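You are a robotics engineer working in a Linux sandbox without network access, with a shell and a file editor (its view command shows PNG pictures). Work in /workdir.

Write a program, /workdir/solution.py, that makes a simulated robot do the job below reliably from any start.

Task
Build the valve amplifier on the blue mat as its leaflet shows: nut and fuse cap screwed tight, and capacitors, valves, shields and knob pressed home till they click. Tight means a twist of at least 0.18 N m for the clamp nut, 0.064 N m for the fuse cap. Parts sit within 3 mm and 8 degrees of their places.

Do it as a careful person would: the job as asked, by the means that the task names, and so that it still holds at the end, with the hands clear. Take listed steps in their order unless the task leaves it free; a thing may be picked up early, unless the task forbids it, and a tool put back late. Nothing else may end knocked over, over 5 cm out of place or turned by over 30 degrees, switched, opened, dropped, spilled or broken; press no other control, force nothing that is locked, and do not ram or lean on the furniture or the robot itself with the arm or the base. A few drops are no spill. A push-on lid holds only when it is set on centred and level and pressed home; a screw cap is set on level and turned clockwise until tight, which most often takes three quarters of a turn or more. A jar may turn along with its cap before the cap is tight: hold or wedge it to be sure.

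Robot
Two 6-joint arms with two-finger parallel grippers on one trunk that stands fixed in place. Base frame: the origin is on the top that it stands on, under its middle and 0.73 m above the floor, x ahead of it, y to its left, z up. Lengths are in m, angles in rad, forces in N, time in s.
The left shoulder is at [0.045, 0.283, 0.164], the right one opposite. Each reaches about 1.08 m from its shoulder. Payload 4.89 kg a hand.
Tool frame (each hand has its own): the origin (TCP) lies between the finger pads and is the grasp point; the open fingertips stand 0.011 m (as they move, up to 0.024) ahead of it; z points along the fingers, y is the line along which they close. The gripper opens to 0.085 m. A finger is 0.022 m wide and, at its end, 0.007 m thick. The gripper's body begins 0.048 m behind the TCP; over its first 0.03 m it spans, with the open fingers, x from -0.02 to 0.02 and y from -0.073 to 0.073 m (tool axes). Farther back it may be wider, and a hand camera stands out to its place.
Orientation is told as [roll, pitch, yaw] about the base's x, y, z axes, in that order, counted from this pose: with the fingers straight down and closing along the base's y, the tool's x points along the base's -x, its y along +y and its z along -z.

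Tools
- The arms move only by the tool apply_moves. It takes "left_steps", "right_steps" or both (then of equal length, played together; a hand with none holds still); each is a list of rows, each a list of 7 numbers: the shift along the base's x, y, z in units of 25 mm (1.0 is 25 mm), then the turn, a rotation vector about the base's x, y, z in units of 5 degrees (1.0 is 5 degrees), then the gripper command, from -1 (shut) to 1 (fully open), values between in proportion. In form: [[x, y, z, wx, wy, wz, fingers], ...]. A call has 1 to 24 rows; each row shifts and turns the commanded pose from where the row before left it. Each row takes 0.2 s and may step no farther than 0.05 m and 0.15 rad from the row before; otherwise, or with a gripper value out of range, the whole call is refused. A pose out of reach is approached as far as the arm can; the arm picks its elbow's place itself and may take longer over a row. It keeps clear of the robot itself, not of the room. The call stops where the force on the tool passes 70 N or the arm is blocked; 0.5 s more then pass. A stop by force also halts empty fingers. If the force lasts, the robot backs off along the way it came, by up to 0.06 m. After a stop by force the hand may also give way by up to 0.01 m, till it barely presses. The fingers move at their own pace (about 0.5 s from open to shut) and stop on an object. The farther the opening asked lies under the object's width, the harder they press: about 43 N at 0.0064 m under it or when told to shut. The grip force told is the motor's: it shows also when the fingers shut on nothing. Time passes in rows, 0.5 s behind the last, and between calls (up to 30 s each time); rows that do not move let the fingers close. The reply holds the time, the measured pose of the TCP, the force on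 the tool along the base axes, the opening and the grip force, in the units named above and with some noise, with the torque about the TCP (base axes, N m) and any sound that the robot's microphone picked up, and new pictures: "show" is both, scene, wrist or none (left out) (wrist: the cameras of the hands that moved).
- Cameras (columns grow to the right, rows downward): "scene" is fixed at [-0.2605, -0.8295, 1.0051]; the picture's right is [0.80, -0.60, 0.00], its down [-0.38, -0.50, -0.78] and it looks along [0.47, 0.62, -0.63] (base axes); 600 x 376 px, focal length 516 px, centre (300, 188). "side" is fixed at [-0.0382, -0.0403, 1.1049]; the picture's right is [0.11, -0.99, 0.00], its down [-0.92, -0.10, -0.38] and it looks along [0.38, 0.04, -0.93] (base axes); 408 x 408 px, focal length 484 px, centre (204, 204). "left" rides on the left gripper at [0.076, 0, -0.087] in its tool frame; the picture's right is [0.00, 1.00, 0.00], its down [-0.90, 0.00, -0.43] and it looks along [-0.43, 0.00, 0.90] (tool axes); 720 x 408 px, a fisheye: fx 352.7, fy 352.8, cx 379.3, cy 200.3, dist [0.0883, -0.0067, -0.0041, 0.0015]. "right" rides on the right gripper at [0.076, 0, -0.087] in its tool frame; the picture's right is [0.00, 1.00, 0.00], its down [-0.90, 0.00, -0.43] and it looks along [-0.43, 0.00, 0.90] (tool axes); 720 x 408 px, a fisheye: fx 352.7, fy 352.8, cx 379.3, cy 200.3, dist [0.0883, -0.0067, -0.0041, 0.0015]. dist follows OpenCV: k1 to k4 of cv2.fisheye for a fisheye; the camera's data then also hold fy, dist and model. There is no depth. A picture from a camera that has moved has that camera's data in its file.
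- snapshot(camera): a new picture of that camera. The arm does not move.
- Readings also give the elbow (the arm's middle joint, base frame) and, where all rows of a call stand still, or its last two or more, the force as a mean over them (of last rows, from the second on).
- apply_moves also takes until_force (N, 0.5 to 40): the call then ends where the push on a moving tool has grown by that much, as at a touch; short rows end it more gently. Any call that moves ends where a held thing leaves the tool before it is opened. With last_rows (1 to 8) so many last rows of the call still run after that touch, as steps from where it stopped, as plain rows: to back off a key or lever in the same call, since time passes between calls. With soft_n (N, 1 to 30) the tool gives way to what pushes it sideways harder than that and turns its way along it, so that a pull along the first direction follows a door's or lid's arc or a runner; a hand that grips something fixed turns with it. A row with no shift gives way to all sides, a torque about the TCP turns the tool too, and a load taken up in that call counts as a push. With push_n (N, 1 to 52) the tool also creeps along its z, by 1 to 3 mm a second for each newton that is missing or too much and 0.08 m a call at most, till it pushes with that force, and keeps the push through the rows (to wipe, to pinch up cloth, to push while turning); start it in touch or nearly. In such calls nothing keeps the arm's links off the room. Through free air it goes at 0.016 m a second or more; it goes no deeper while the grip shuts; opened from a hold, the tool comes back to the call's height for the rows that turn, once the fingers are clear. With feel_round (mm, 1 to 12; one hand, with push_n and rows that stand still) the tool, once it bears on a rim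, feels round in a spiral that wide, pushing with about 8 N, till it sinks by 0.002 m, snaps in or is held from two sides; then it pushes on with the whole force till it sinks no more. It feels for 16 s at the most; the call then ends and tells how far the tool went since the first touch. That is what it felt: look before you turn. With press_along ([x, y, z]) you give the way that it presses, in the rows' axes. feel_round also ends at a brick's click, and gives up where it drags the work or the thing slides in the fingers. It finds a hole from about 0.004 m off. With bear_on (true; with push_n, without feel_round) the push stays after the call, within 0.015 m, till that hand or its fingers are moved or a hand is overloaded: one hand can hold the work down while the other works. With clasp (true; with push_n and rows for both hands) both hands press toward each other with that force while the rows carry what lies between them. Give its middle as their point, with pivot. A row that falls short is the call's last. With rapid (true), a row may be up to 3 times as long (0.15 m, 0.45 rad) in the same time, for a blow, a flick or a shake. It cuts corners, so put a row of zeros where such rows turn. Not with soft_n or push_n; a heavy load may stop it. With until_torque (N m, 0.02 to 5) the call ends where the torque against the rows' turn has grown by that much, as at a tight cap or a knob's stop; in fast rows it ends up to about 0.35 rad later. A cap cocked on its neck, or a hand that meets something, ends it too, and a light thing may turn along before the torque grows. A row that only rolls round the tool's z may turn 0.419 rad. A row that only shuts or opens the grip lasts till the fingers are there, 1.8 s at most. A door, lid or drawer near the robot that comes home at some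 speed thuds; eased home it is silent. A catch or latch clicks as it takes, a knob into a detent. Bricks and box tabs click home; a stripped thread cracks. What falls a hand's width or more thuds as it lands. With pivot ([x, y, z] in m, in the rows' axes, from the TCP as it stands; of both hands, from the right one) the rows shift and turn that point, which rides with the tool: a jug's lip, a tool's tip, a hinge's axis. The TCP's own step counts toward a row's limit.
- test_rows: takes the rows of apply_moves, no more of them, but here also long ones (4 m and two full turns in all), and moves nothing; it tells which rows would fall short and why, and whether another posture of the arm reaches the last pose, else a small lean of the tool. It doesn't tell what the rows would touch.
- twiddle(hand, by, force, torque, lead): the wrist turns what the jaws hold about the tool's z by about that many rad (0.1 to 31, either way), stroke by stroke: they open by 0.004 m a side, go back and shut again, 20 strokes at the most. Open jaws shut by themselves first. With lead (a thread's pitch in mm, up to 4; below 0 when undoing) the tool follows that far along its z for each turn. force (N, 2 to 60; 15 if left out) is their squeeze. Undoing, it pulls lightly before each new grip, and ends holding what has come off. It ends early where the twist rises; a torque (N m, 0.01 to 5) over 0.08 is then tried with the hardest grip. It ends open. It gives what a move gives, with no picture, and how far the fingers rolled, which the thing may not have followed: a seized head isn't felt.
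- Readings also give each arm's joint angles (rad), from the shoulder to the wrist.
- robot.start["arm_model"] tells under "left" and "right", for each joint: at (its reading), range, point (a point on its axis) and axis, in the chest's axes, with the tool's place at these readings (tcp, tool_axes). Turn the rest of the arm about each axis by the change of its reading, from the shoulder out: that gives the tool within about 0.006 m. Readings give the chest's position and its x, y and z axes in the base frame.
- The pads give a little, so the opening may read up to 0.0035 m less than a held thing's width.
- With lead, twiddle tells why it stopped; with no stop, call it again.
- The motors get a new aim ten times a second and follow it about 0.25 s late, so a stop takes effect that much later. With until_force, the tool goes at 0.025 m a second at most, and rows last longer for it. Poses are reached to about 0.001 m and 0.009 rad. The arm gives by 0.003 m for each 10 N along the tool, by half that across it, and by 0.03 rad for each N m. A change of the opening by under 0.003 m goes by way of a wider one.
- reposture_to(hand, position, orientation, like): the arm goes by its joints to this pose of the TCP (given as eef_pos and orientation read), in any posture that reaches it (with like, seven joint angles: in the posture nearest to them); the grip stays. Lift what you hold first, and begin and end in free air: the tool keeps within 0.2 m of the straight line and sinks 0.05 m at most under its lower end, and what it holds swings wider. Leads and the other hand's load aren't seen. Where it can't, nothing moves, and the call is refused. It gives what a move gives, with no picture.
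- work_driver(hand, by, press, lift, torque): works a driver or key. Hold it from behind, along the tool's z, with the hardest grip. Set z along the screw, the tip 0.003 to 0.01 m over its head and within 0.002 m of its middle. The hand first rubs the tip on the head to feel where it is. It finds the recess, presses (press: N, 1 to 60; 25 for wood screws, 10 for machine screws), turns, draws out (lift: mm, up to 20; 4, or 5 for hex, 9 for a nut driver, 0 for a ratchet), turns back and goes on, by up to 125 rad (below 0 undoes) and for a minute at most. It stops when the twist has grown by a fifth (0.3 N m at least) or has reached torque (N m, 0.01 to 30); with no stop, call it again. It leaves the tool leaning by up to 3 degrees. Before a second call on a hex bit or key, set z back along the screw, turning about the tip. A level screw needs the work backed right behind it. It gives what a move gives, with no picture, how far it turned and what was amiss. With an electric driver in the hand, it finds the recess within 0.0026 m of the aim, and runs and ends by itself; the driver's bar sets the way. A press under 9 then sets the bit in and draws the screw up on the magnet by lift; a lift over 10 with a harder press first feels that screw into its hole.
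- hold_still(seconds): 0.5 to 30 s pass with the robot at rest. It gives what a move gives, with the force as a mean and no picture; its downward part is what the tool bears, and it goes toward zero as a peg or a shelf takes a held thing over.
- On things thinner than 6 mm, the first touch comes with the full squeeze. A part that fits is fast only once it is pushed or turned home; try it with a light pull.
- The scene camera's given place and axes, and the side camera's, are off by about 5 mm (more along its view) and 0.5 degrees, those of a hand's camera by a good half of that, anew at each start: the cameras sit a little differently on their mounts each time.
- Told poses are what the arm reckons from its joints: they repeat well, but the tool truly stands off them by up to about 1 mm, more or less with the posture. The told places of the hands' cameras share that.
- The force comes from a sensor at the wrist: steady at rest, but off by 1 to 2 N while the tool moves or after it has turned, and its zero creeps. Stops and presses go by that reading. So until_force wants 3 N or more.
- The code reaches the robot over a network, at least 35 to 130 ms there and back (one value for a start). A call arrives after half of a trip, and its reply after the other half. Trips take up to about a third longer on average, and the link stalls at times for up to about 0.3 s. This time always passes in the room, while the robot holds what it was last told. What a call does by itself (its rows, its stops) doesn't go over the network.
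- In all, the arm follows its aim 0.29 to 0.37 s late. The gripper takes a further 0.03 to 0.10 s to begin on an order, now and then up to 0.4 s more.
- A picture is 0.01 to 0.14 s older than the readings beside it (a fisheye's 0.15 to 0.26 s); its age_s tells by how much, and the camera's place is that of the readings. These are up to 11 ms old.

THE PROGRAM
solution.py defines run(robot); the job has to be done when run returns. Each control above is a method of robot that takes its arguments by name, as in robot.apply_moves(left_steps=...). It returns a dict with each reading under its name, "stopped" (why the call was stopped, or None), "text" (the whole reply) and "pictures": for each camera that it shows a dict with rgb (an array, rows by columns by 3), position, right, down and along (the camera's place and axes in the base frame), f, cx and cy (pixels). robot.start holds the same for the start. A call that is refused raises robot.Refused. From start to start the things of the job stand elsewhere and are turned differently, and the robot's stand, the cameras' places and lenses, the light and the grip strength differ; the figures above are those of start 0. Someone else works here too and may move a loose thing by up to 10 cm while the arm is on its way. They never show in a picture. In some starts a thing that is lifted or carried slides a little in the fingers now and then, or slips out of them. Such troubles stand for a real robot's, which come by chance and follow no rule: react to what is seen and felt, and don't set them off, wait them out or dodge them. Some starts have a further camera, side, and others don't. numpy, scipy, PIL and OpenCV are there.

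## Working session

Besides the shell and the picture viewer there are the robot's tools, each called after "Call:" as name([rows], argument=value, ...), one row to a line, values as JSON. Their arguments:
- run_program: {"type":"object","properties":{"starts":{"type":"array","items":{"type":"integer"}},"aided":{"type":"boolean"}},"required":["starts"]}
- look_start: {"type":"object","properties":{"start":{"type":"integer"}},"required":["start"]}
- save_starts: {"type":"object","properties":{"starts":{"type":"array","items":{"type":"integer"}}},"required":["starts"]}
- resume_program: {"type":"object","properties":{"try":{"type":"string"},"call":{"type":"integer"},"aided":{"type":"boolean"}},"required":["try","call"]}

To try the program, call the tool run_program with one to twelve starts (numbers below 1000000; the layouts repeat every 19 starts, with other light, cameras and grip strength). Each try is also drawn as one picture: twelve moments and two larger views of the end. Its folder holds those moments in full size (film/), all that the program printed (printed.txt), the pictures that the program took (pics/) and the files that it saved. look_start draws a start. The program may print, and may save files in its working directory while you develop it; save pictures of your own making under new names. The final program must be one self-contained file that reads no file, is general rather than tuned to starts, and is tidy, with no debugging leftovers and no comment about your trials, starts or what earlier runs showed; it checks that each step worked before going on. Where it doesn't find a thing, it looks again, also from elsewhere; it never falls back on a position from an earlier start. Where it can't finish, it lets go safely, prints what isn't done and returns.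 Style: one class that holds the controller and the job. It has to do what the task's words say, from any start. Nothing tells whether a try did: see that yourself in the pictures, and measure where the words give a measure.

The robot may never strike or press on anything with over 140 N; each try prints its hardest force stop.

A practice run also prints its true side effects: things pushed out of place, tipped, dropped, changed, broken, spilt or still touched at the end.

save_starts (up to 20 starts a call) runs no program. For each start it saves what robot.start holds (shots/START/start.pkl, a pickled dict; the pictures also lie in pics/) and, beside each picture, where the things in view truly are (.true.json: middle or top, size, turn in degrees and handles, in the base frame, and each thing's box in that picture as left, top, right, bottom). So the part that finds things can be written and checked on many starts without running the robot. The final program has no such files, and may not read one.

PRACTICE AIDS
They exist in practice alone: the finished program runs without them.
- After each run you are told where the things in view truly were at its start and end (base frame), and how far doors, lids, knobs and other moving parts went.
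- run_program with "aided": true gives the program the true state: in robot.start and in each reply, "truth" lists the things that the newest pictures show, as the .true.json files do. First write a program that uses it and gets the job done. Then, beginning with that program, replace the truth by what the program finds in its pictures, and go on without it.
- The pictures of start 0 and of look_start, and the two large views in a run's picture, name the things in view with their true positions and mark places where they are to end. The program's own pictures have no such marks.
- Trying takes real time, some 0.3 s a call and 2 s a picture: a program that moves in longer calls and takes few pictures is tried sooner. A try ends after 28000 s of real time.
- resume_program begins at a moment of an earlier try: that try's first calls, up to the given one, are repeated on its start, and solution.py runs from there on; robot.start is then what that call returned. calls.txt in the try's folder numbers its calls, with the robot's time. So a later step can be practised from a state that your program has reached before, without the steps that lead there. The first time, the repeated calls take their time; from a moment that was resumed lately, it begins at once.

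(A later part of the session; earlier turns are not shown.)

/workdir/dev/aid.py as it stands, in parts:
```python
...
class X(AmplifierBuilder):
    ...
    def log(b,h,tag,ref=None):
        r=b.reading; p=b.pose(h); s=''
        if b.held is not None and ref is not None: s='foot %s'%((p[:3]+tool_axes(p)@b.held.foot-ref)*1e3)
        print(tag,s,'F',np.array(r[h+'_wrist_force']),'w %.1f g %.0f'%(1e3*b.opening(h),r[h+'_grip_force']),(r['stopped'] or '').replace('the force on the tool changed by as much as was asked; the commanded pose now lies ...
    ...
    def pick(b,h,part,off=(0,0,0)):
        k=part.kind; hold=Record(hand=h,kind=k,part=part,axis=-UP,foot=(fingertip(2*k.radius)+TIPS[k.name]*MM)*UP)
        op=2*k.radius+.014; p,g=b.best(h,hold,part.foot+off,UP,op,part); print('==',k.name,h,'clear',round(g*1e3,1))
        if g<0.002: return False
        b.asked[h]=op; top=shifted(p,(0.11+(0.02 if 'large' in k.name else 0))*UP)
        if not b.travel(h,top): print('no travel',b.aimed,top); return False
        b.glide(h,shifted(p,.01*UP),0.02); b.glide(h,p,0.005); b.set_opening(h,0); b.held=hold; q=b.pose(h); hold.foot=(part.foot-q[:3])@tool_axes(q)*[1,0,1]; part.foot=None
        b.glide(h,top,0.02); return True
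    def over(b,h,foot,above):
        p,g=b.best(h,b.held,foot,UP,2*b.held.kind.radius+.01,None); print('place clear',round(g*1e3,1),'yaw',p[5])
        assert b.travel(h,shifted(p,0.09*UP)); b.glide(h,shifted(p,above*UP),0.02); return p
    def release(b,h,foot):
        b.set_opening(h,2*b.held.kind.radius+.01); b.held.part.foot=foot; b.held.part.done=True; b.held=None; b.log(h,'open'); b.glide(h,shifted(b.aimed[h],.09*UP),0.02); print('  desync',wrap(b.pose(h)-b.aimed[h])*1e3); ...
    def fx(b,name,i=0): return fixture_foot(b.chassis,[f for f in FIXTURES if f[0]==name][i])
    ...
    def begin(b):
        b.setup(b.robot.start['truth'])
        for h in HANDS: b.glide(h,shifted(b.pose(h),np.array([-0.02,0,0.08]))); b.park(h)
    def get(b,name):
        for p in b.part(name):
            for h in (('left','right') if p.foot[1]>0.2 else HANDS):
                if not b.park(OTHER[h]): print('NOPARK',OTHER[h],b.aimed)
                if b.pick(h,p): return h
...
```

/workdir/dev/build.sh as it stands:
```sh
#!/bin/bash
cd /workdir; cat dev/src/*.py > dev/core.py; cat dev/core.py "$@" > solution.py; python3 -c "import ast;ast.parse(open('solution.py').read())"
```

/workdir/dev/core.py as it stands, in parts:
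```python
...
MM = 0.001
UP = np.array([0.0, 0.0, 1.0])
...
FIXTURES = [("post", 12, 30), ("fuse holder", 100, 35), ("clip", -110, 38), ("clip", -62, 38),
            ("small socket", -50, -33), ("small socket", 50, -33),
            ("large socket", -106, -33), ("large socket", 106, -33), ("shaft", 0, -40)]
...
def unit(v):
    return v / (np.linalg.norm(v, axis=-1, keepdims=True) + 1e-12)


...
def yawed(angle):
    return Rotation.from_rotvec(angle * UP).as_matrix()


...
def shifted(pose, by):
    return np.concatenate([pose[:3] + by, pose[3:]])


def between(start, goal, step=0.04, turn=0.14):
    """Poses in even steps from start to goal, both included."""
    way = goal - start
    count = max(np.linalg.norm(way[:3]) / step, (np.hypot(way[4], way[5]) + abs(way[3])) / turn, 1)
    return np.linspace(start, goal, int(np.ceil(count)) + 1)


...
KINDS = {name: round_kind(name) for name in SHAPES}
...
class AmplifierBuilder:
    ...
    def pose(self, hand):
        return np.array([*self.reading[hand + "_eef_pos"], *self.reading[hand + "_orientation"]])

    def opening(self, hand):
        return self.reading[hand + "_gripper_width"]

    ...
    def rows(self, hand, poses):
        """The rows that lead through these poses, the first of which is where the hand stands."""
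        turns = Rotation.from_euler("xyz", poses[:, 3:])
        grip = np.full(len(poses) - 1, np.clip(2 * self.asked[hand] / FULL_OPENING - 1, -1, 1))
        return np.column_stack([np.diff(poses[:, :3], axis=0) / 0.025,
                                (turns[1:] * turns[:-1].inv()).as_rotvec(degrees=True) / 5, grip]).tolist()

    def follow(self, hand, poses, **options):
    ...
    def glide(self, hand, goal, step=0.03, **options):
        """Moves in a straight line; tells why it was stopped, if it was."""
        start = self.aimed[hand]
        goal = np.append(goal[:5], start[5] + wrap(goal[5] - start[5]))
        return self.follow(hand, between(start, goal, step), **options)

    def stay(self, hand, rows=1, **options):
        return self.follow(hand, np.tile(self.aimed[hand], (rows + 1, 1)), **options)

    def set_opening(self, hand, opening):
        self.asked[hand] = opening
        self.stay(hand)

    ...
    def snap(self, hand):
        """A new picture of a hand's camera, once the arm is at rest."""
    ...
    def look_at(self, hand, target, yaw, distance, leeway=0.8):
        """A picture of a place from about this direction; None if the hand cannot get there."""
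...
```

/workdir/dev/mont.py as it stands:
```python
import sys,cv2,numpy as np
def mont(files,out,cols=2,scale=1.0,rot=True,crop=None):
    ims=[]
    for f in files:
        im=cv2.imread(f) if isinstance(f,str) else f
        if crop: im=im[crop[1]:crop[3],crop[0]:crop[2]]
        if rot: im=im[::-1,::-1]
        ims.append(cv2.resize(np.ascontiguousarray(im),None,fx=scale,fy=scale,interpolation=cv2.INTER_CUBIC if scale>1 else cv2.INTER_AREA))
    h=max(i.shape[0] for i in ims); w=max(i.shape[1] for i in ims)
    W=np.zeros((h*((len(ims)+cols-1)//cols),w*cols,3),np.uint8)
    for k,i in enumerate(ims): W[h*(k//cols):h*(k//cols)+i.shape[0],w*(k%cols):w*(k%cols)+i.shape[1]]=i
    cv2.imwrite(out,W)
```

Call:
run_program(starts=[12,18], aided=true)

```text
start 12: the program ran to its end; ended at 369 s after 186 calls; force stops 0; side effects: none; picture: runs/009_start12/film.png
truly, at the start (base frame, m): amplifier chassis middle [0.291, -0.055, 0.046], turned -90.0 degrees; ring transformer middle [0.279, 0.156, 0.016], turned 179.0 degrees; clamp dish middle [0.088, -0.046, 0.005], turned 95.0 degrees; cartridge fuse middle [0.431, -0.165, 0.022], turned -90.0 degrees; clamp nut middle [0.415, 0.136, 0.012], turned -44.0 degrees; fuse cap middle [0.48, -0.109, 0.015], turned 35.0 degrees; can capacitor middle [0.149, 0.032, 0.021], turned 167.0 degrees; can capacitor middle [0.323, -0.269, 0.023], turned -1.0 degrees; small valve middle [0.477, 0.133, 0.028], turned -35.0 degrees; small valve middle [0.396, 0.004, 0.028], turned 1.0 degrees; valve shield middle [0.099, -0.126, 0.022], turned -108.0 degrees; valve shield middle [0.371, -0.238, 0.024], turned -15.0 degrees; large valve middle [0.49, 0.082, 0.039], turned -153.0 degrees; large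 valve middle [0.348, 0.135, 0.039], turned 103.0 degrees; volume knob middle [0.476, 0.013, 0.011], turned -146.0 degrees; amplifier leaflet middle [0.631, -0.083, 0.133], turned -88.0 degrees
truly, at the end (base frame, m): amplifier chassis middle [0.291, -0.055, 0.046], turned -90.0 degrees; ring transformer middle [0.32, -0.067, 0.061], turned 180.0 degrees; clamp dish middle [0.088, -0.046, 0.005], turned 95.0 degrees; cartridge fuse middle [0.326, -0.155, 0.063], turned -75.0 degrees; clamp nut middle [0.415, 0.136, 0.012], turned -44.0 degrees; fuse cap middle [0.48, -0.109, 0.015], turned 35.0 degrees; can capacitor middle [0.328, 0.055, 0.068], turned 151.0 degrees; can capacitor middle [0.329, 0.007, 0.068], turned 59.0 degrees; small valve middle [0.258, -0.005, 0.073], turned -64.0 degrees; small valve middle [0.258, -0.105, 0.073], turned 16.0 degrees; valve shield middle [0.258, -0.005, 0.069], turned -122.0 degrees; valve shield middle [0.258, -0.105, 0.069], turned 90.0 degrees; large valve middle [0.257, 0.051, 0.084], turned -127.0 degrees; large valve middle [0.258, -0.161, 0.084], turned 103.0 degrees; volume knob middle [0.251, -0.055, 0.059], turned -52.0 degrees
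 FORCE 
press12 foot [-0.57 -0.03  0.01] F [0.  0.1 0.3] w 28.1 g 30 stopped in row 11 (right hand): FORCE 
press16 foot [-0.57 -0.03  0.01] F [0.  0.2 0.6] w 28.1 g 30 stopped in row 14 (right hand): FORCE 
press20 foot [-0.57 -0.03  0.01] F [ 0.  -0.2  1.1] w 28.1 g 31 stopped in row 17 (right hand): FORCE 
press25 foot [-0.52  0.07  0.01] F [-0.2 -0.7  1.5] w 28.1 g 30 stopped in row 21 (right hand): FORCE 
open  F [-0.2 -0.1  0.3] w 39.5 g 0  
  desync [-0.2 -0.4  0.1  0.   0.   0. ]
== large valve right clear 19.0
place clear 16.3 yaw 0.7853981633966217
above foot [ 0.56 -1.36 10.7 ] F [-0.5  0.4 -1. ] w 27.7 g 31  
feel 3s foot [-0.47 -0.37  0.3 ] F [-0.7  0.9  0.2] w 27.7 g 30 stopped in row 2 (right hand): it sank and bears again, or is held from two sides; the commanded pose is now the measured one {'the right tool went since the first touch': [-0.0003, 0.0004, -0.0007], 'heard': 'snap'}
relax foot [-0.47 -0.37  0.3 ] F [-0.2  0.7 -0.3] w 27.7 g 30  
open  F [-0.6  0.5 -0.7] w 39.5 g 0  
  desync [-0.23 -0.36 -0.07 -2.    0.    0.  ]
== knob right clear 13.1
place clear 11.9 yaw 2.094395102394353
above foot [ 1.39 -0.41 18.  ] F [ 1.4 -1.9  1.8] w 28.1 g 30  
feel 5s foot [-0.17 -1.07  4.39] F [ 1.4 -1.2  2.7] w 28.1 g 31 stopped in row 2 (right hand): it sank and bears again, or is held from two sides; the commanded pose is now the measured one {'the right tool went since the first touch': [-0.0008, -0.0007, -0.0093]}
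relax foot [-0.17 -1.07  4.79] F [ 1.6 -2.   3. ] w 28.1 g 31  
press8 foot [-0.17 -1.07  4.39] F [-0.2  0.2  0.4] w 27.7 g 31 stopped in row 7 (right hand): FORCE 
press12 foot [-0.38 -0.85  3.19] F [ 0.1 -0.1  0.5] w 27.7 g 31 stopped in row 14 (right hand): FORCE 
press16 foot [-0.48 -0.55  2.29] F [-0.4  0.1  1.4] w 27.7 g 31 stopped in row 14 (right hand): FORCE {'heard': 'snap'}
open  F [-0.5  0.3  0. ] w 37.6 g 0  
  desync [ 0.3 -0.5  0.3 -2.   0.   0. ]
[{'name': 'can capacitor', 'centre': [0.328, 0.055, 0.068], 'size': [0.025, 0.025, 0.042], 'yaw': 151.0, 'tilt': 0, 'foot_top_z': [0.047, 0.089]}, {'name': 'can capacitor', 'centre': [0.329, 0.007, 0.068], 'size': [0.025, 0.025, 0.042], 'yaw': 59.0, 'tilt': 0, 'foot_top_z': [0.047, 0.089]}, {'name': 'small valve', 'centre': [0.258, -0.005, 0.073], 'size': [0.021, 0.021, 0.051], 'yaw': -64.0, 'tilt': 0, 'foot_top_z': [0.047, 0.098]}, {'name': 'small valve', 'centre': [0.258, -0.105, 0.073], 'size': [0.021, 0.021, 0.051], 'yaw': 16.0, 'tilt': 0, 'foot_top_z': [0.047, 0.098]}]

start 18: the program ran to its end; ended at 406 s after 192 calls; force stops 0; side effects: none; picture: runs/009_start18/film.png
truly, at the start (base frame, m): amplifier chassis middle [0.291, 0.045, 0.046], turned -90.0 degrees; ring transformer middle [0.113, 0.046, 0.014], turned -21.0 degrees; clamp dish middle [0.359, 0.311, 0.007], turned 73.0 degrees; cartridge fuse middle [0.431, -0.065, 0.022], turned -90.0 degrees; clamp nut middle [0.49, 0.243, 0.012], turned 49.0 degrees; fuse cap middle [0.486, -0.208, 0.015], turned -105.0 degrees; can capacitor middle [0.328, -0.241, 0.023], turned -135.0 degrees; can capacitor middle [0.065, -0.165, 0.021], turned 91.0 degrees; small valve middle [0.37, 0.397, 0.026], turned 147.0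 degrees; small valve middle [0.424, 0.273, 0.028], turned -68.0 degrees; valve shield middle [0.07, -0.076, 0.022], turned 50.0 degrees; valve shield middle [0.344, -0.138, 0.024], turned -153.0 degrees; large valve middle [0.417, -0.152, 0.039], turned 65.0 degrees; large valve middle [0.127, -0.048, 0.037], turned -16.0 degrees; volume knob middle [0.387, 0.037, 0.011], turned 79.0 degrees; keypad leaflet middle [0.63, -0.52, 0.133], turned -90.0 degrees
truly, at the end (base frame, m): amplifier chassis middle [0.291, 0.045, 0.046], turned -90.0 degrees; ring transformer middle [0.321, 0.033, 0.061], turned 35.0 degrees; clamp dish middle [0.32, 0.033, 0.08], turned 30.0 degrees; cartridge fuse middle [0.326, -0.055, 0.063], turned -90.0 degrees; clamp nut middle [0.49, 0.243, 0.012], turned 49.0 degrees; fuse cap middle [0.486, -0.208, 0.015], turned -105.0 degrees; can capacitor middle [0.328, 0.155, 0.068], turned -89.0 degrees; can capacitor middle [0.328, 0.107, 0.068], turned 91.0 degrees; small valve middle [0.258, 0.095, 0.073], turned 87.0 degrees; small valve middle [0.258, -0.005, 0.073], turned -113.0 degrees; valve shield middle [0.07, -0.076, 0.022], turned 50.0 degrees; valve shield middle [0.257, 0.096, 0.069], turned -152.0 degrees; large valve middle [0.257, 0.151, 0.084], turned 110.0 degrees; large valve middle [0.258, -0.061, 0.084], turned -91.0 degrees; volume knob middle [0.251, 0.045, 0.059], turned -164.0 degrees
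] w 28.1 g 31 stopped in row 16 (right hand): FORCE 
press20 foot [-0.68  0.11 -0.2 ] F [-0.1 -0.7  0.8] w 28.1 g 31 stopped in row 19 (right hand): FORCE 
press25 foot [-0.68  0.11 -0.2 ] F [ 0.2 -0.3  1.2] w 28.1 g 31 stopped in row 22 (right hand): FORCE 
open  F [-0.1 -0.2  0.2] w 39.7 g 0  
  desync [0.1 0.1 0.2 0.  0.  0. ]
== large valve right clear 14.9
place clear 20.0 yaw 0.7853981633966217
above foot [-1.82 -2.13 10.3 ] F [ 0.2 -0.2 -0.3] w 28.1 g 30  
feel 4s foot [-0.44  0.13  0.3 ] F [-0.3 -0.3  1.7] w 28.1 g 31 stopped in row 2 (right hand): it sank and bears again, or is held from two sides; the commanded pose is now the measured one {'the right tool went since the first touch': [0.0008, 0.0014, -0.0068], 'heard': 'snap'}
relax foot [-0.44  0.23  0.3 ] F [ 0.  -0.4  0.7] w 28.1 g 31  
open  F [ 0.1 -0.2  0.5] w 38.9 g 0  
  desync [-0.07 -0.31 -0.16  0.   -2.    0.  ]
== knob right clear 13.0
place clear 12.0 yaw 2.094395102394353
above foot [-0.77 -0.97 18.2 ] F [ 0.4  2.1 -0.2] w 27.3 g 30  
feel 3s foot [-0.68 -0.24  2.9 ] F [0.8 2.2 0.5] w 27.3 g 31 stopped in row 2 (right hand): it sank and bears again, or is held from two sides; the commanded pose is now the measured one {'the right tool went since the first touch': [-0.0001, 0.0001, -0.0007], 'heard': 'snap'}
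relax foot [-0.64 -0.21  3.  ] F [ 0.7  2.  -0.1] w 27.3 g 30  
press8 foot [-0.74 -0.21  2.9 ] F [-0.3  0.2  0.7] w 27.3 g 30 stopped in row 7 (right hand): FORCE 
press12 foot [-0.64 -0.21  2.8 ] F [-0.2  0.3  0.4] w 27.3 g 30 stopped in row 12 (right hand): FORCE 
press16 foot [-0.64 -0.21  2.7 ] F [-0.1 -0.1  0.8] w 27.3 g 30 stopped in row 13 (right hand): FORCE 
press20 foot [-0.64 -0.21  2.6 ] F [0.  0.3 1.4] w 27.3 g 30 stopped in row 17 (right hand): FORCE 
press25 foot [-0.79 -0.08 -0.6 ] F [-3.2 -5.2 21.2] w 27.3 g 30  
open  F [ 0.7  0.1 -0.1] w 38.3 g 0  
  desync [-0.4  0.   0.   0.   0.   0. ]
[{'name': 'can capacitor', 'centre': [0.328, 0.155, 0.068], 'size': [0.025, 0.025, 0.042], 'yaw': -89.0, 'tilt': 0, 'foot_top_z': [0.047, 0.089]}, {'name': 'can capacitor', 'centre': [0.328, 0.107, 0.068], 'size': [0.025, 0.025, 0.042], 'yaw': 91.0, 'tilt': 0, 'foot_top_z': [0.047, 0.089]}, {'name': 'small valve', 'centre': [0.258, 0.095, 0.073], 'size': [0.021, 0.021, 0.051], 'yaw': 87.0, 'tilt': 0, 'foot_top_z': [0.047, 0.098]}, {'name': 'small valve', 'centre': [0.258, -0.005, 0.073], 'size': [0.021, 0.021, 0.051], 'yaw': -113.0, 'tilt': 0, 'foot_top_z': [0.047, 0.098]}]
```

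```bash
cd /workdir && cat > dev/show.sh <<'E'
#!/bin/bash
sed -E "s/stopped in row [0-9]+ \((left|right) hand\): //; s/it sank and bears again, or is held from two sides; the commanded pose is now the measured one/SANK/; s/'the (left|right) tool went since the first touch'/went/; s/  +/ /g" "$@"
E
for s in 12 18; do dev/show.sh runs/009_start$s/printed.txt | grep -E "^(==|above|feel|skip|no|NOP)|heard" | grep -v "clear -" | sed -E 's/ F \[[^]]*\] w [0-9.]+ g [0-9]+//' | awk '/^==/{printf "\n%s %s",$2,$3; next}{printf " | %s",$0}'; done
```

```text
transformer right | above foot [-0.56 -1.19 21. ]  | feel 7s foot [-0.88 -0.28 -0.29] SANK {went: [-0.0005, 0.0006, -0.0001]} | skip dish
fuse right | above foot [ 1.55 1.48 19.9 ]  | feel 6s foot [ 0.23 -0.03 -0.19] SANK {went: [-0.001, -0.0011, -0.018]}
capacitor right | above foot [ 0.16 1.48 13.5 ]  | feel 5s foot [-0.84 -0.3 0.1 ] SANK {went: [-0.0007, -0.0016, -0.0088], 'heard': 'snap'}
capacitor right | above foot [-0.38 -1.59 13.2 ]  | feel 4s foot [-0.12 -0.4 -0.1 ] SANK {went: [0.0001, 0.0003, -0.0008], 'heard': 'snap'}
small valve | above foot [2.3 0.17 9.7 ]  | feel 5s foot [-0.63 -0.49 0.2 ] SANK {went: [-0.003, -0.0009, -0.0069], 'heard': 'snap'}
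small valve | above foot [ 2.18 1.4 10.1 ]  | feel 5s foot [-0.23 -0.35 0.1 ] SANK {went: [-0.0025, -0.002, -0.0069], 'heard': 'snap'}
shield right | above foot [0.01 0.24 9.9 ]  | feel 2s foot [-0.55 -0.03 0.3 ] SANK {went: [-0.0004, -0.0004, -0.0008], 'heard': 'snap'}
shield right | above foot [ 0.81 0.38 10. ]  | feel 3s foot [-0.42 -0.32 -2.6 ] SANK {went: [-0.0012, -0.0005, -0.0116], 'heard': 'snap'}
large valve | above foot [-2.26 -0.43 10.01]  | feel 4s foot [-0.57 -0.03 0.01] SANK {went: [0.0016, 0.0001, -0.0069], 'heard': 'snap'}
large valve | above foot [ 0.56 -1.36 10.7 ]  | feel 3s foot [-0.47 -0.37 0.3 ] SANK {went: [-0.0003, 0.0004, -0.0007], 'heard': 'snap'}
knob right | above foot [ 1.39 -0.41 18. ]  | feel 5s foot [-0.17 -1.07 4.39] SANK {went: [-0.0008, -0.0007, -0.0093]} | press16 foot [-0.48 -0.55 2.29] FORCE {'heard': 'snap'}
transformer right
transformer left | above foot [-0.55 -0.24 20.8 ]  | feel 6s foot [-0.68 0.43 -0.6 ] SANK {went: [-0.0004, 0.0015, -0.0004]}
dish left | above foot [-0.79 -0.91 45.5 ]  | feel 18s foot [-1.05 -0.86 27.81] {went: [-0.0004, 0.0003, -0.0004]}
fuse right | above foot [ 0.92 -0.04 19.9 ]  | feel 4s foot [0.26 0.58 0.4 ] SANK {went: [-0.0004, 0.0002, -0.0162]}
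capacitor right | above foot [ 0.7 -1.25 13.7 ]  | feel 4s foot [-0.19 -0.08 -2.9 ] SANK {went: [-0.0007, 0.0003, -0.0079], 'heard': 'snap'}
capacitor right | above foot [-0.89 0.28 12.7 ]  | feel 3s foot [-0.49 -0.38 -0.5 ] SANK {went: [0.0001, -0.0003, -0.0078], 'heard': 'snap'}
small valve | above foot [-0.33 -1.65 10.1 ]  | feel 5s foot [-0.71 -0.18 -0.1 ] SANK {went: [-0.0008, 0.002, -0.0068], 'heard': 'snap'}
small valve | above foot [-0.22 -1.26 9.2 ]  | feel 3s foot [-0.42 -0.13 -0.1 ] SANK {went: [-0.0001, 0.001, -0.0059], 'heard': 'snap'}
shield right | above foot [-1.73 0.25 9.11]  | feel 3s foot [-1.09 -0.01 -0.29] SANK {went: [0.0001, -0.0001, -0.0059]} | skip shield
large valve | above foot [-0.63 2.7 9.7 ]  | feel 5s foot [-0.71 0.06 -0.2 ] SANK {went: [-0.0003, -0.0027, -0.0069], 'heard': 'snap'}
large valve | above foot [-1.82 -2.13 10.3 ]  | feel 4s foot [-0.44 0.13 0.3 ] SANK {went: [0.0008, 0.0014, -0.0068], 'heard': 'snap'}
knob right | above foot [-0.77 -0.97 18.2 ]  | feel 3s foot [-0.68 -0.24 2.9 ] SANK {went: [-0.0001, 0.0001, -0.0007], 'heard': 'snap'}
```

```bash
cd /workdir && dev/show.sh runs/009_start18/printed.txt | grep -A14 -E "^== (shield|dish)" | head -50 | cut -c1-200; head -5 runs/009_start18/printed.txt; sed -n 1,12p runs/009_start18/calls.txt | cut -c1-200
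```

```text
== dish left clear 12.3
place clear 11.0 yaw -0.7853981633966184
above foot [-0.79 -0.91 45.5 ] F [0. 0.1 0.1] w 44.8 g 31 
feel 18s foot [-1.05 -0.86 27.81] F [ 0. 0.3 10. ] w 44.3 g 31 {went: [-0.0004, 0.0003, -0.0004]}
relax foot [-1.06 -0.61 27.91] F [ 1.6 -1.4 2.8] w 44.3 g 31 
press3 foot [-1.03 -0.58 27.91] F [ 0.3 -0.1 0.5] w 44.3 g 30 FORCE 
open F [ 0.1 -0.1 -0.1] w 55.9 g 0 
 desync [-0.5 0.7 -0.1 0. 0. 0. ]
== fuse right clear 21.1
place clear 13.8 yaw 0.5235987755977649
above foot [ 0.92 -0.04 19.9 ] F [ 0.5 1.2 -0.1] w 6.5 g 30 
feel 4s foot [0.26 0.58 0.4 ] F [0.4 1.3 0.2] w 6.5 g 30 SANK {went: [-0.0004, 0.0002, -0.0162]}
relax foot [0.26 0.58 0.4 ] F [0.1 1.3 0.2] w 6.5 g 30 
press3 foot [0.26 0.58 0.4 ] F [0.1 0.2 0. ] w 6.5 g 30 FORCE 
open F [ 0.1 0. -0.1] w 15.9 g 0 
--
== shield right clear -1.3
== shield left clear -1.3
== shield right clear 11.5
place clear 8.5 yaw 0.7853981633966217
above foot [-1.73 0.25 9.11] F [-0.5 -0.7 0.8] w 26.7 g 31 
feel 3s foot [-1.09 -0.01 -0.29] F [-0.6 -0.9 1.7] w 26.7 g 30 SANK {went: [0.0001, -0.0001, -0.0059]}
relax foot [-0.99 0.19 -0.29] F [-1. -0.4 1. ] w 26.7 g 31 
press8 foot [-0.99 0.19 -0.29] F [0.2 0.2 0.4] w 26.7 g 31 FORCE 
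press12 foot [-0.89 0.29 -0.29] F [-0.2 0.1 0.6] w 26.7 g 31 FORCE 
press16 foot [-0.89 0.39 -0.29] F [0.1 0. 0.5] w 26.7 g 32 FORCE 
press20 foot [-0.79 0.49 -0.29] F [ 0.1 -0.2 1.1] w 26.7 g 31 FORCE 
press25 foot [-0.27 0.97 -2.58] F [-1.8 -3.6 22.7] w 26.7 g 31 
open F [-0.1 -0.1 0.3] w 38.1 g 0 
 desync [-0.5 -0.3 0.4 0. 1. -1. ]
== shield right clear -1.3
== shield left clear -1.3
skip shield
== large valve right clear 21.1
place clear 21.1 yaw 1.0471975511954452
above foot [-0.63 2.7 9.7 ] F [ 0.2 0.5 -0.3] w 28.1 g 31 
feel 5s foot [-0.71 0.06 -0.2 ] F [0.2 0.4 0.8] w 28.1 g 31 SANK {went: [-0.0003, -0.0027, -0.0069], 'heard': 'snap'}
relax foot [-0.71 0.06 -0.2 ] F [0.2 0.5 0.5] w 28.1 g 31 
press8 foot [-0.71 0.06 -0.2 ] F [0.2 0. 0.6] w 28.1 g 31 FORCE 
press12 foot [-0.71 0.06 -0.2 ] F [ 0.3 -0.2 0.5] w 28.1 g 31 FORCE 
press16 foot [-0.71 0.06 -0.2 ] F [0. 0.1 0.6] w 28.1 g 31 FORCE 
press20 foot [-0.68 0.11 -0.2 ] F [-0.1 -0.7 0.8] w 28.1 g 31 FORCE 
press25 foot [-0.68 0.11 -0.2 ] F [ 0.2 -0.3 1.2] w 28.1 g 31 FORCE 
open F [-0.1 -0.2 0.2] w 39.7 g 0 
 desync [0.1 0.1 0.2 0. 0. 0. ]
== large valve right clear 14.9
== transformer right clear 1.9
== transformer left clear 2.9
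place clear 8.8 yaw -0.7853981633966184
above foot [-0.55 -0.24 20.8 ] F [ 1.9  4.4 -1.8] w 55.6 g 31  
feel 6s foot [-0.68  0.43 -0.6 ] F [ 0.9  4.2 -1.9] w 55.1 g 29 stopped in row 2 (left hand): it sank and bears again, or is held from two sides; the commanded pose is now the measured one {'the left tool went since the first touch': [-0.0004, 0.0015, -0.0004]}
1 1.3 s apply_moves
2 4.3 s apply_moves
3 5.6 s apply_moves
4 8.7 s apply_moves
5 12.9 s apply_moves
6 14.5 s apply_moves
7 15.8 s apply_moves
8 17.5 s apply_moves
9 19.3 s apply_moves
10 21.7 s apply_moves
11 23.1 s apply_moves
12 24.4 s apply_moves
```

```bash
cd /workdir && awk '{printf "%s:%.1f ", $1, $2-p; p=$2}' runs/009_start18/calls.txt | tr ' ' '\n' | tail -85 | tr '\n' ' '
```

```text
108:1.8 109:2.6 110:1.4 111:1.3 112:2.9 113:1.3 114:0.8 115:1.3 116:1.0 117:1.7 118:3.7 119:3.6 120:1.6 121:1.3 122:1.1 123:1.8 124:2.2 125:1.4 126:1.3 127:2.7 128:1.3 129:0.9 130:1.2 131:2.4 132:2.9 133:3.7 134:4.0 135:5.5 136:1.5 137:1.6 138:4.2 139:3.1 140:1.9 141:1.3 142:1.7 143:2.0 144:2.7 145:1.4 146:1.3 147:4.6 148:1.2 149:0.9 150:1.2 151:2.6 152:2.8 153:3.7 154:4.4 155:4.9 156:1.1 157:1.6 158:2.4 159:1.8 160:1.3 161:1.7 162:2.0 163:2.8 164:1.4 165:1.3 166:4.0 167:1.2 168:0.9 169:1.3 170:1.0 171:1.7 172:1.9 173:1.7 174:1.3 175:1.7 176:1.8 177:3.7 178:1.5 179:1.3 180:2.7 181:1.2 182:0.9 183:1.3 184:2.0 185:2.9 186:3.2 187:4.1 188:5.4 189:2.0 190:1.6 191:4.0 192:0.1 
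```

```bash
cd /workdir && cat > dev/m3.py <<'E'
def run(robot):
    b=X(robot); h='right'; print('heard',robot.start.get('heard'))
    def F(): b.stay(h,3); return np.array(b.reading[h+'_mean force'])
    def ramp(tag,d,n):
        f0=F(); p0=b.pose(h); a0=b.aimed[h]; out=[]
        for k in range(n):
            m=len(b.sounds); b.follow(h,np.array([b.aimed[h]]+[shifted(b.aimed[h],d)]*4)); f=np.array(b.reading[h+'_wrist_force'])-f0
            out.append('%.1fN/%.1f%s'%(-f@unit(d),(b.pose(h)-p0)[:3]@unit(d)*1e3,b.sounds[m:] or ''))
            if b.sounds[m:]: break
        print(tag,' '.join(out))
    ramp('pull shield',.0006*UP,12); ramp('push',-.0006*UP,25); ramp('pull',.0006*UP,16); ramp('push',-.0006*UP,25)
    def go(x,y,tips,w):
        b.set_opening(h,b.opening(h)+.01); b.glide(h,np.append([*b.aimed[h][:2],.18],b.aimed[h][3:])); b.asked[h]=w+.012; b.glide(h,np.array([x,y,.18,0,0,1.57])); b.glide(h,np.array([x,y,.047+.024+tips,0,0,1.57]),0.015); b.set_opening(h,0); print(b.sounds[-1:],F())
    go(.2578,-.005,.02,.02); ramp('pull valve',.0006*UP,12); ramp('push',-.0006*UP,25); b.glide(h,shifted(b.aimed[h],.001*UP)); ramp('side',np.array([.0005,0,0]),12); ramp('unside',np.array([-.0005,0,0]),5); ramp('push',-.0006*UP,8)
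    go(.3285,.155,.02,.025); ramp('pull cap',.0006*UP,14); ramp('push',-.0006*UP,25)
E
dev/build.sh dev/aid.py dev/m3.py
```

```text
(no output)
```

Call:
resume_program(try="009_start18", call=128, aided=true)

```text
start 18: the program ran to its end; ended at 479 s after 149 calls; force stops 0; side effects: va can0 is still touched; picture: runs/010_start18/film.png
truly, at the start (base frame, m): amplifier chassis middle [0.291, 0.045, 0.046], turned -90.0 degrees; ring transformer middle [0.113, 0.046, 0.014], turned -21.0 degrees; clamp dish middle [0.359, 0.311, 0.007], turned 73.0 degrees; cartridge fuse middle [0.431, -0.065, 0.022], turned -90.0 degrees; clamp nut middle [0.49, 0.243, 0.012], turned 49.0 degrees; fuse cap middle [0.486, -0.208, 0.015], turned -105.0 degrees; can capacitor middle [0.328, -0.241, 0.023], turned -135.0 degrees; can capacitor middle [0.065, -0.165, 0.021], turned 91.0 degrees; small valve middle [0.37, 0.397, 0.026], turned 147.0 degrees; small valve middle [0.424, 0.273, 0.028], turned -68.0 degrees; valve shield middle [0.07, -0.076, 0.022], turned 50.0 degrees; valve shield middle [0.344, -0.138, 0.024], turned -153.0 degrees; large valve middle [0.417, -0.152, 0.039], turned 65.0 degrees; large valve middle [0.127, -0.048, 0.037], turned -16.0 degrees; volume knob middle [0.387, 0.037, 0.011], turned 79.0 degrees; keypad leaflet middle [0.63, -0.52, 0.133], turned -90.0 degrees
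truly, at the end (base frame, m): amplifier chassis middle [0.291, 0.045, 0.046], turned -90.0 degrees; ring transformer middle [0.321, 0.033, 0.061], turned 35.0 degrees; clamp dish middle [0.32, 0.033, 0.08], turned 30.0 degrees; cartridge fuse middle [0.326, -0.054, 0.063], turned -90.0 degrees; clamp nut middle [0.49, 0.243, 0.012], turned 49.0 degrees; fuse cap middle [0.486, -0.208, 0.015], turned -105.0 degrees; can capacitor middle [0.329, 0.155, 0.068], turned -89.0 degrees; can capacitor middle [0.329, 0.107, 0.068], turned 91.0 degrees; small valve middle [0.258, 0.095, 0.073], turned 87.0 degrees; small valve middle [0.258, -0.005, 0.073], turned -114.0 degrees; valve shield middle [0.07, -0.076, 0.022], turned 50.0 degrees; valve shield middle [0.257, 0.095, 0.069], turned -152.0 degrees; large valve middle [0.417, -0.152, 0.039], turned 65.0 degrees; large valve middle [0.127, -0.048, 0.037], turned -16.0 degrees; volume knob middle [0.387, 0.037, 0.011], turned 79.0 degrees; amplifier leaflet middle [0.633, 0.007, 0.133], turned -90.0 degrees
heard None
pull shield 0.0N/0.0 0.3N/0.9 0.5N/1.9 0.6N/1.9 0.2N/2.8 0.6N/3.7 0.7N/3.7 0.6N/4.9 0.5N/4.9 0.6N/5.7 0.4N/6.7 0.6N/6.7
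push 0.1N/0.0 -0.1N/1.2 0.0N/1.2 0.3N/2.1 0.3N/2.1 0.3N/3.1 0.4N/4.2 0.4N/4.1 0.3N/5.0 0.6N/5.0 0.8N/6.1 0.7N/7.1 0.7N/7.0 0.8N/8.4 0.7N/8.4 0.5N/9.3 0.5N/9.3 0.5N/10.2 0.3N/11.5 0.2N/11.4 0.8N/12.2 0.7N/12.2 1.1N/13.5 1.1N/14.5 1.0N/14.5
pull 0.0N/0.0 0.6N/1.1 0.8N/1.9 0.9N/1.9 0.9N/2.9 0.8N/2.9 0.7N/3.8 0.7N/4.9 0.6N/4.9 0.4N/5.9 0.4N/5.9 0.7N/6.9 0.8N/7.9 0.9N/7.9 1.1N/8.8 0.9N/9.8
push 0.4N/1.1 0.3N/1.1 0.2N/2.1 0.6N/2.8 0.5N/2.8 0.7N/4.2 0.5N/4.2 0.8N/5.2 0.9N/5.2 0.9N/5.9 0.5N/7.2 0.7N/7.2 0.7N/8.1 0.6N/8.1 0.5N/9.1 0.8N/10.3 0.7N/10.3 0.7N/11.4 0.8N/11.3 0.5N/12.2 0.6N/12.2 0.7N/13.6 0.6N/14.4 0.6N/14.4 0.7N/15.4
[] [1.37 0.54 1.12]
pull valve 0.3N/0.0 4.1N/0.0 7.2N/0.0 7.6N/0.0 1.4N/2.9['pop']
push -0.1N/1.1 -0.1N/1.1 1.3N/1.8 1.3N/1.8 2.9N/1.9 3.6N/3.1['snap']
side -0.0N/0.0 4.6N/0.1 4.5N/0.1 4.3N/0.1 6.7N/0.2 8.7N/0.2 8.5N/0.2 12.7N/0.4 12.5N/0.4 12.5N/0.4 16.6N/0.7 16.8N/0.7
unside -0.1N/0.0 4.0N/0.0 3.9N/0.0 4.0N/0.0 8.3N/0.1
push -0.1N/0.0 2.9N/0.0 2.6N/0.0 5.1N/0.0 8.2N/0.0 8.1N/0.0 10.9N/0.0 10.7N/0.0
['snap'] [2.47 0.68 1.6 ]
pull cap 0.9N/0.0 3.9N/0.0 7.0N/0.0 7.2N/0.0 1.1N/3.2['pop']
push -0.1N/1.1 -0.1N/1.1 0.9N/1.8 1.1N/1.8 2.4N/1.9 3.1N/2.9['snap']
```

```bash
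cd /workdir
python3 - <<'E'
p='dev/m3.py'; s=open(p).read()
s=s[:s.index('    def go(')].replace("print('heard'","b.asked[h]=0; print('heard'").replace("ramp('pull shield',.0006*UP,12)","ramp('pull shield',.0006*UP,7)")
s+='''    b.set_opening(h,.04); b.glide(h,shifted(b.aimed[h],.1*UP)); b.follow(h,np.array([b.aimed[h],shifted(b.aimed[h],.004*UP)])); b.aimed[h]=b.pose(h)
    rng=np.random.default_rng(0)
    for k in range(6):
        g=np.array([.3,0,.22,0,0,1])+rng.uniform(-1,1,6)*[.1,.1,.02,0,0,.5]; P=between(b.aimed[h],shifted(g,.004*UP)); b.follow(h,np.vstack([P,g])); e=b.pose(h)-g; b.stay(h); print(e*1e3,(b.pose(h)-g)*1e3)
'''
open(p,'w').write(s)
E
dev/build.sh dev/aid.py dev/m3.py
```

```text
(no output)
```

Call:
resume_program(try="009_start18", call=128)

```text
start 18: the program ran to its end; ended at 394 s after 92 calls; force stops 0; side effects: none; picture: runs/011_start18/film.png
truly, at the start (base frame, m): amplifier chassis middle [0.291, 0.045, 0.046], turned -90.0 degrees; ring transformer middle [0.113, 0.046, 0.014], turned -21.0 degrees; clamp dish middle [0.359, 0.311, 0.007], turned 73.0 degrees; cartridge fuse middle [0.431, -0.065, 0.022], turned -90.0 degrees; clamp nut middle [0.49, 0.243, 0.012], turned 49.0 degrees; fuse cap middle [0.486, -0.208, 0.015], turned -105.0 degrees; can capacitor middle [0.328, -0.241, 0.023], turned -135.0 degrees; can capacitor middle [0.065, -0.165, 0.021], turned 91.0 degrees; small valve middle [0.37, 0.397, 0.026], turned 147.0 degrees; small valve middle [0.424, 0.273, 0.028], turned -68.0 degrees; valve shield middle [0.07, -0.076, 0.022], turned 50.0 degrees; valve shield middle [0.344, -0.138, 0.024], turned -153.0 degrees; large valve middle [0.417, -0.152, 0.039], turned 65.0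 degrees; large valve middle [0.127, -0.048, 0.037], turned -16.0 degrees; volume knob middle [0.387, 0.037, 0.011], turned 79.0 degrees; keypad leaflet middle [0.63, -0.52, 0.133], turned -90.0 degrees
truly, at the end (base frame, m): amplifier chassis middle [0.291, 0.045, 0.046], turned -90.0 degrees; ring transformer middle [0.321, 0.033, 0.061], turned 35.0 degrees; clamp dish middle [0.32, 0.033, 0.08], turned 30.0 degrees; cartridge fuse middle [0.326, -0.054, 0.063], turned -90.0 degrees; clamp nut middle [0.49, 0.243, 0.012], turned 49.0 degrees; fuse cap middle [0.486, -0.208, 0.015], turned -105.0 degrees; can capacitor middle [0.329, 0.155, 0.068], turned -89.0 degrees; can capacitor middle [0.329, 0.107, 0.068], turned 91.0 degrees; small valve middle [0.258, 0.095, 0.073], turned 87.0 degrees; small valve middle [0.258, -0.005, 0.073], turned -113.0 degrees; valve shield middle [0.07, -0.076, 0.022], turned 50.0 degrees; valve shield middle [0.258, 0.096, 0.069], turned -150.0 degrees; large valve middle [0.417, -0.152, 0.039], turned 65.0 degrees; large valve middle [0.127, -0.048, 0.037], turned -16.0 degrees; volume knob middle [0.387, 0.037, 0.011], turned 79.0 degrees; amplifier leaflet middle [0.633, 0.007, 0.133], turned -90.0 degrees
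heard None
pull shield 0.7N/0.4 0.7N/0.5 1.0N/1.6 1.1N/2.5 1.3N/2.5 0.7N/3.2 1.5N/4.1
push 0.3N/0.9 0.3N/0.9 0.5N/2.1 0.5N/2.1 0.8N/3.3 0.9N/3.3 1.4N/4.1 1.4N/4.1 3.7N/4.1 6.6N/4.1 6.3N/4.1 8.7N/4.1 8.8N/4.1 11.2N/4.1 13.8N/4.1 13.7N/4.1 16.1N/4.1 16.1N/4.1 17.8N/4.1 20.4N/4.2 20.1N/4.3 22.6N/4.4 22.3N/4.4 23.3N/5.2 23.1N/6.0
pull 2.8N/0.0 2.7N/-0.1 5.0N/-0.1 5.2N/-0.1 7.6N/-0.1 10.2N/0.0 10.1N/-0.1 12.8N/0.0 12.8N/0.0 15.3N/0.0 17.7N/0.0 17.5N/0.0 19.1N/0.0 19.1N/0.0 21.4N/0.0 22.3N/0.8
push 0.9N/0.8 0.7N/0.8 2.9N/0.8 5.4N/0.8 5.3N/0.8 7.9N/0.8 7.8N/0.8 9.5N/0.9 12.5N/0.9 12.2N/0.9 14.3N/0.9 14.3N/0.6 16.7N/0.6 19.3N/0.6 19.2N/0.6 21.7N/0.6 21.7N/0.6 14.7N/4.8 14.6N/4.8 17.5N/4.8 20.4N/4.8 20.1N/4.9 15.0N/7.9 14.6N/7.9 17.5N/7.9
[-0.09  0.24  0.16  0.    0.    2.24] [-0.19  0.44  0.16 -2.    2.    2.24]
[ 0.07  0.4   0.06 -5.    0.    5.26] [ 0.07  0.3   0.06 -5.    0.   -3.74]
[-0.08  0.48 -0.29  2.    0.   -1.46] [-0.08  0.58 -0.39  0.    0.   -1.46]
[-0.74  0.46 -0.33 -4.   -4.   -2.19] [-0.54  0.36 -0.23 -4.   -5.   -2.19]
[-0.18  0.56  0.11 -4.   -5.   -5.46] [-0.28  0.66 -0.09 -4.   -5.   -5.46]
[ 0.01  0.32 -0.5  -2.   -2.    2.76] [-0.09  0.32 -0.3  -2.   -2.    4.76]
```

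```bash
cd /workdir
cat > dev/m2.py <<'E'
def run(robot):
    b=X(robot); b.begin()
    for name,fxn,i in (('capacitor','clip',1),('small valve','small socket',1),('shield','small socket',1),('large valve','large socket',1),('small valve','small socket',0),('shield','small socket',0)):
        h=b.get(name); fx=b.fx(fxn,i)
        if h is None: print('skip',name); continue
        p=b.over(h,fx,13*MM); b.stay(h,2,push_n=14,feel_round=2); b.log(h,'feel',fx)
        b.release(h,fx)
    print(b.sounds)
E
dev/build.sh dev/aid.py dev/m2.py
```

```text
(no output)
```

Call:
run_program(starts=[12], aided=true)

```text
start 12: the program ran to its end; ended at 124 s after 64 calls; force stops 0; side effects: none; picture: runs/012_start12/film.png
truly, at the start (base frame, m): amplifier chassis middle [0.291, -0.055, 0.046], turned -90.0 degrees; ring transformer middle [0.279, 0.156, 0.016], turned 179.0 degrees; clamp dish middle [0.088, -0.046, 0.005], turned 95.0 degrees; cartridge fuse middle [0.431, -0.165, 0.022], turned -90.0 degrees; clamp nut middle [0.415, 0.136, 0.012], turned -44.0 degrees; fuse cap middle [0.48, -0.109, 0.015], turned 35.0 degrees; can capacitor middle [0.149, 0.032, 0.021], turned 167.0 degrees; can capacitor middle [0.323, -0.269, 0.023], turned -1.0 degrees; small valve middle [0.477, 0.133, 0.028], turned -35.0 degrees; small valve middle [0.396, 0.004, 0.028], turned 1.0 degrees; valve shield middle [0.099, -0.126, 0.022], turned -108.0 degrees; valve shield middle [0.371, -0.238, 0.024], turned -15.0 degrees; large valve middle [0.49, 0.082, 0.039], turned -153.0 degrees; large valve middle [0.348, 0.135, 0.039], turned 103.0 degrees; volume knob middle [0.476, 0.013, 0.011], turned -146.0 degrees; amplifier leaflet middle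 [0.631, -0.083, 0.133], turned -88.0 degrees
truly, at the end (base frame, m): amplifier chassis middle [0.291, -0.055, 0.046], turned -90.0 degrees; ring transformer middle [0.279, 0.156, 0.016], turned 179.0 degrees; clamp dish middle [0.088, -0.046, 0.005], turned 95.0 degrees; cartridge fuse middle [0.431, -0.165, 0.022], turned -90.0 degrees; clamp nut middle [0.415, 0.136, 0.012], turned -44.0 degrees; fuse cap middle [0.48, -0.109, 0.015], turned 35.0 degrees; can capacitor middle [0.329, 0.007, 0.068], turned 151.0 degrees; can capacitor middle [0.323, -0.269, 0.023], turned -1.0 degrees; small valve middle [0.258, -0.105, 0.073], turned -64.0 degrees; small valve middle [0.258, -0.005, 0.073], turned 16.0 degrees; valve shield middle [0.257, -0.105, 0.069], turned -122.0 degrees; valve shield middle [0.258, -0.005, 0.069], turned 45.0 degrees; large valve middle [0.258, -0.161, 0.084], turned -138.0 degrees; large valve middle [0.348, 0.135, 0.039], turned 103.0 degrees; volume knob middle [0.476, 0.013, 0.011], turned -146.0 degrees; amplifier leaflet middle [0.631, -0.083, 0.133], turned -88.0 degrees
81633966217
feel foot [-0.38 -0.68  0.1 ] F [ 1.8 -1.6  3.3] w 24.7 g 31 stopped in row 2 (right hand): it sank and bears again, or is held from two sides; the commanded pose is now the measured one {'the right tool went since the first touch': [0.0001, 0.0, -0.0008], 'heard': 'snap'}
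open  F [ 1.4 -2.1  2.5] w 35.7 g 0  
  desync [ 0.  -0.2  0.1  0.   0.   0. ]
== small valve right clear 13.2
place clear 20.9 yaw 0.7853981633966217
feel foot [-0.87 -0.38 -0.2 ] F [ 1.7 -1.9  3.2] w 20.1 g 31 stopped in row 2 (right hand): it sank and bears again, or is held from two sides; the commanded pose is now the measured one {'the right tool went since the first touch': [-0.0001, -0.0003, -0.0008], 'heard': 'snap'}
open  F [ 1.6 -2.   2.6] w 30.8 g 0  
  desync [-0.4 -0.4  0.8  1.  -2.  -2. ]
== shield right clear 20.9
place clear 8.8 yaw 0.7853981633966217
feel foot [-0.69 -0.44  0.3 ] F [ 1.8 -0.5  2.7] w 27.0 g 31 stopped in row 2 (right hand): it sank and bears again, or is held from two sides; the commanded pose is now the measured one {'the right tool went since the first touch': [-0.0013, -0.0018, 0.0003]}
open  F [ 1.6 -1.6  1.7] w 38.0 g 0  
  desync [-0.1 -0.1 -0.1  0.   0.  -2. ]
== large valve right clear 13.5
place clear 14.9 yaw 0.7853981633966217
feel foot [-0.66 -0.56  0.  ] F [ 2.  -2.   2.9] w 28.1 g 31 stopped in row 2 (right hand): it sank and bears again, or is held from two sides; the commanded pose is now the measured one {'the right tool went since the first touch': [-0.0006, -0.0001, -0.0008], 'heard': 'snap'}
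open  F [ 1.7 -2.   2.2] w 38.8 g 0  
  desync [-0.8 -0.3  0.   0.   0.   0. ]
== small valve right clear 13.9
place clear 20.9 yaw 0.7853981633966217
feel foot [-0.41 -0.21  0.3 ] F [ 1.  -2.1  2.9] w 20.1 g 31 stopped in row 2 (right hand): it sank and bears again, or is held from two sides; the commanded pose is now the measured one {'the right tool went since the first touch': [-0.0009, -0.0006, -0.006], 'heard': 'snap'}
open  F [ 1.5 -2.   2.5] w 30.8 g 0  
  desync [-0.4 -0.4  0.2  0.  -1.   2. ]
== shield right clear 14.1
place clear 8.9 yaw 0.7853981633966217
feel foot [-0.19 -0.04 -0.5 ] F [ 1.6 -2.   3.1] w 27.7 g 31 stopped in row 2 (right hand): it sank and bears again, or is held from two sides; the commanded pose is now the measured one {'the right tool went since the first touch': [-0.0004, -0.0007, -0.0065]}
open  F [ 1.5 -1.8  2.7] w 38.4 g 0  
  desync [-0.4  0.1 -0.4  0.   0.   0. ]
['snap', 'snap', 'snap', 'snap']
```

```bash
cd /workdir && cat > dev/m3.py <<'E'
def run(robot):
    b=X(robot); h='right'
    b.chassis=Record(foot=np.array([.2908,-.055,.002]),axes=yawed(-np.pi/2),fixtures=FIXTURES,edges=[]); b.mat=Record(foot=np.array([.361,-.055,0]),axes=np.eye(3))
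    b.parts=[Record(kind=KINDS['shield'],foot=b.fx('small socket',i),axis=UP,done=False) for i in (1,0)]; s0,s1=b.parts
    b.parts+=[Record(kind=KINDS['large valve'],foot=b.fx('large socket',1),axis=UP,done=True),Record(kind=KINDS['capacitor'],foot=b.fx('clip',1),axis=UP,done=True)]
    def put(i):
        fx=b.fx('small socket',i); b.over(h,fx,13*MM); b.stay(h,2,push_n=14,feel_round=2); b.log(h,'feel',fx); b.release(h,fx)
    b.pick(h,s0); b.snap(h); t=np.array([.16,-.1,0]); b.over(h,t,0.001); b.release(h,t)
    b.pick(h,s1); b.snap(h); put(1); b.pick(h,s0); put(0); print(b.sounds)
    b.look_at(h,np.array([.6,-.1,.15]),np.pi,.25)
E
dev/build.sh dev/aid.py dev/m3.py
```

```text
(no output)
```

Call:
resume_program(try="012_start12", call=64)

```text
start 12: the program ran to its end; ended at 180 s after 36 calls; force stops 0; side effects: none; picture: runs/013_start12/film.png
truly, at the start (base frame, m): amplifier chassis middle [0.291, -0.055, 0.046], turned -90.0 degrees; ring transformer middle [0.279, 0.156, 0.016], turned 179.0 degrees; clamp dish middle [0.088, -0.046, 0.005], turned 95.0 degrees; cartridge fuse middle [0.431, -0.165, 0.022], turned -90.0 degrees; clamp nut middle [0.415, 0.136, 0.012], turned -44.0 degrees; fuse cap middle [0.48, -0.109, 0.015], turned 35.0 degrees; can capacitor middle [0.149, 0.032, 0.021], turned 167.0 degrees; can capacitor middle [0.323, -0.269, 0.023], turned -1.0 degrees; small valve middle [0.477, 0.133, 0.028], turned -35.0 degrees; small valve middle [0.396, 0.004, 0.028], turned 1.0 degrees; valve shield middle [0.099, -0.126, 0.022], turned -108.0 degrees; valve shield middle [0.371, -0.238, 0.024], turned -15.0 degrees; large valve middle [0.49, 0.082, 0.039], turned -153.0 degrees; large valve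 middle [0.348, 0.135, 0.039], turned 103.0 degrees; volume knob middle [0.476, 0.013, 0.011], turned -146.0 degrees; amplifier leaflet middle [0.631, -0.083, 0.133], turned -88.0 degrees
truly, at the end (base frame, m): amplifier chassis middle [0.291, -0.055, 0.046], turned -90.0 degrees; ring transformer middle [0.279, 0.156, 0.016], turned 179.0 degrees; clamp dish middle [0.088, -0.046, 0.005], turned 95.0 degrees; cartridge fuse middle [0.431, -0.165, 0.022], turned -90.0 degrees; clamp nut middle [0.415, 0.136, 0.012], turned -44.0 degrees; fuse cap middle [0.48, -0.109, 0.015], turned 35.0 degrees; can capacitor middle [0.329, 0.007, 0.068], turned 151.0 degrees; can capacitor middle [0.323, -0.269, 0.023], turned -1.0 degrees; small valve middle [0.258, -0.105, 0.073], turned -64.0 degrees; small valve middle [0.258, -0.005, 0.073], turned 16.0 degrees; valve shield middle [0.258, -0.005, 0.069], turned -137.0 degrees; valve shield middle [0.258, -0.105, 0.069], turned 60.0 degrees; large valve middle [0.258, -0.161, 0.084], turned -138.0 degrees; large valve middle [0.348, 0.135, 0.039], turned 103.0 degrees; volume knob middle [0.476, 0.013, 0.011], turned -146.0 degrees; amplifier leaflet middle [0.631, -0.083, 0.133], turned -88.0 degrees
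== shield right clear 16.2
place clear 20.9 yaw 0.7853981633966217
open  F [ 1.4 -1.8  2.8] w 38.4 g 0  
  desync [-0.06 -0.46 -0.1   0.    2.    1.6 ]
== shield right clear 17.7
place clear 17.0 yaw 1.0471975511954452
feel foot [-0.05  0.13 -0.8 ] F [ 2.2 -2.9  3.4] w 27.7 g 31 stopped in row 2 (right hand): it sank and bears again, or is held from two sides; the commanded pose is now the measured one {'the right tool went since the first touch': [-0.0006, -0.0007, -0.0068], 'heard': 'snap'}
open  F [ 2.1 -2.5  3.5] w 38.4 g 0  
  desync [-0.6 -0.2  0.3  0.  -1.   0. ]
== shield right clear 20.9
place clear 20.9 yaw 0.7853981633966217
feel foot [ 0.25  0.35 -1.3 ] F [ 1.6 -1.3  3.6] w 27.7 g 31 stopped in row 2 (right hand): it sank and bears again, or is held from two sides; the commanded pose is now the measured one {'the right tool went since the first touch': [-0.0008, -0.0002, -0.007], 'heard': 'snap'}
open  F [ 1.7 -1.6  2.6] w 38.4 g 0  
  desync [-0.5 -0.7  0.3  0.   0.   0. ]
['snap', 'snap']
```

```bash
cd /workdir
ls runs/013_start12/pics | grep png; python3 -c "
import sys,glob; sys.path.insert(0,'dev')
from mont import *
F=sorted(glob.glob('runs/013_start12/pics/*right.png'))[-3:]
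g=lambda f:(255*(cv2.imread(f)/255.)**.65).astype('uint8')
mont([cv2.resize(g(F[0])[170:374,200:560],None,fx=2,fy=2),cv2.resize(g(F[1])[170:374,200:560],None,fx=2,fy=2),g(F[2])],'pics/a.png',2,1)"
```

```text
092_right.png
105_right.png
127_right.png
```

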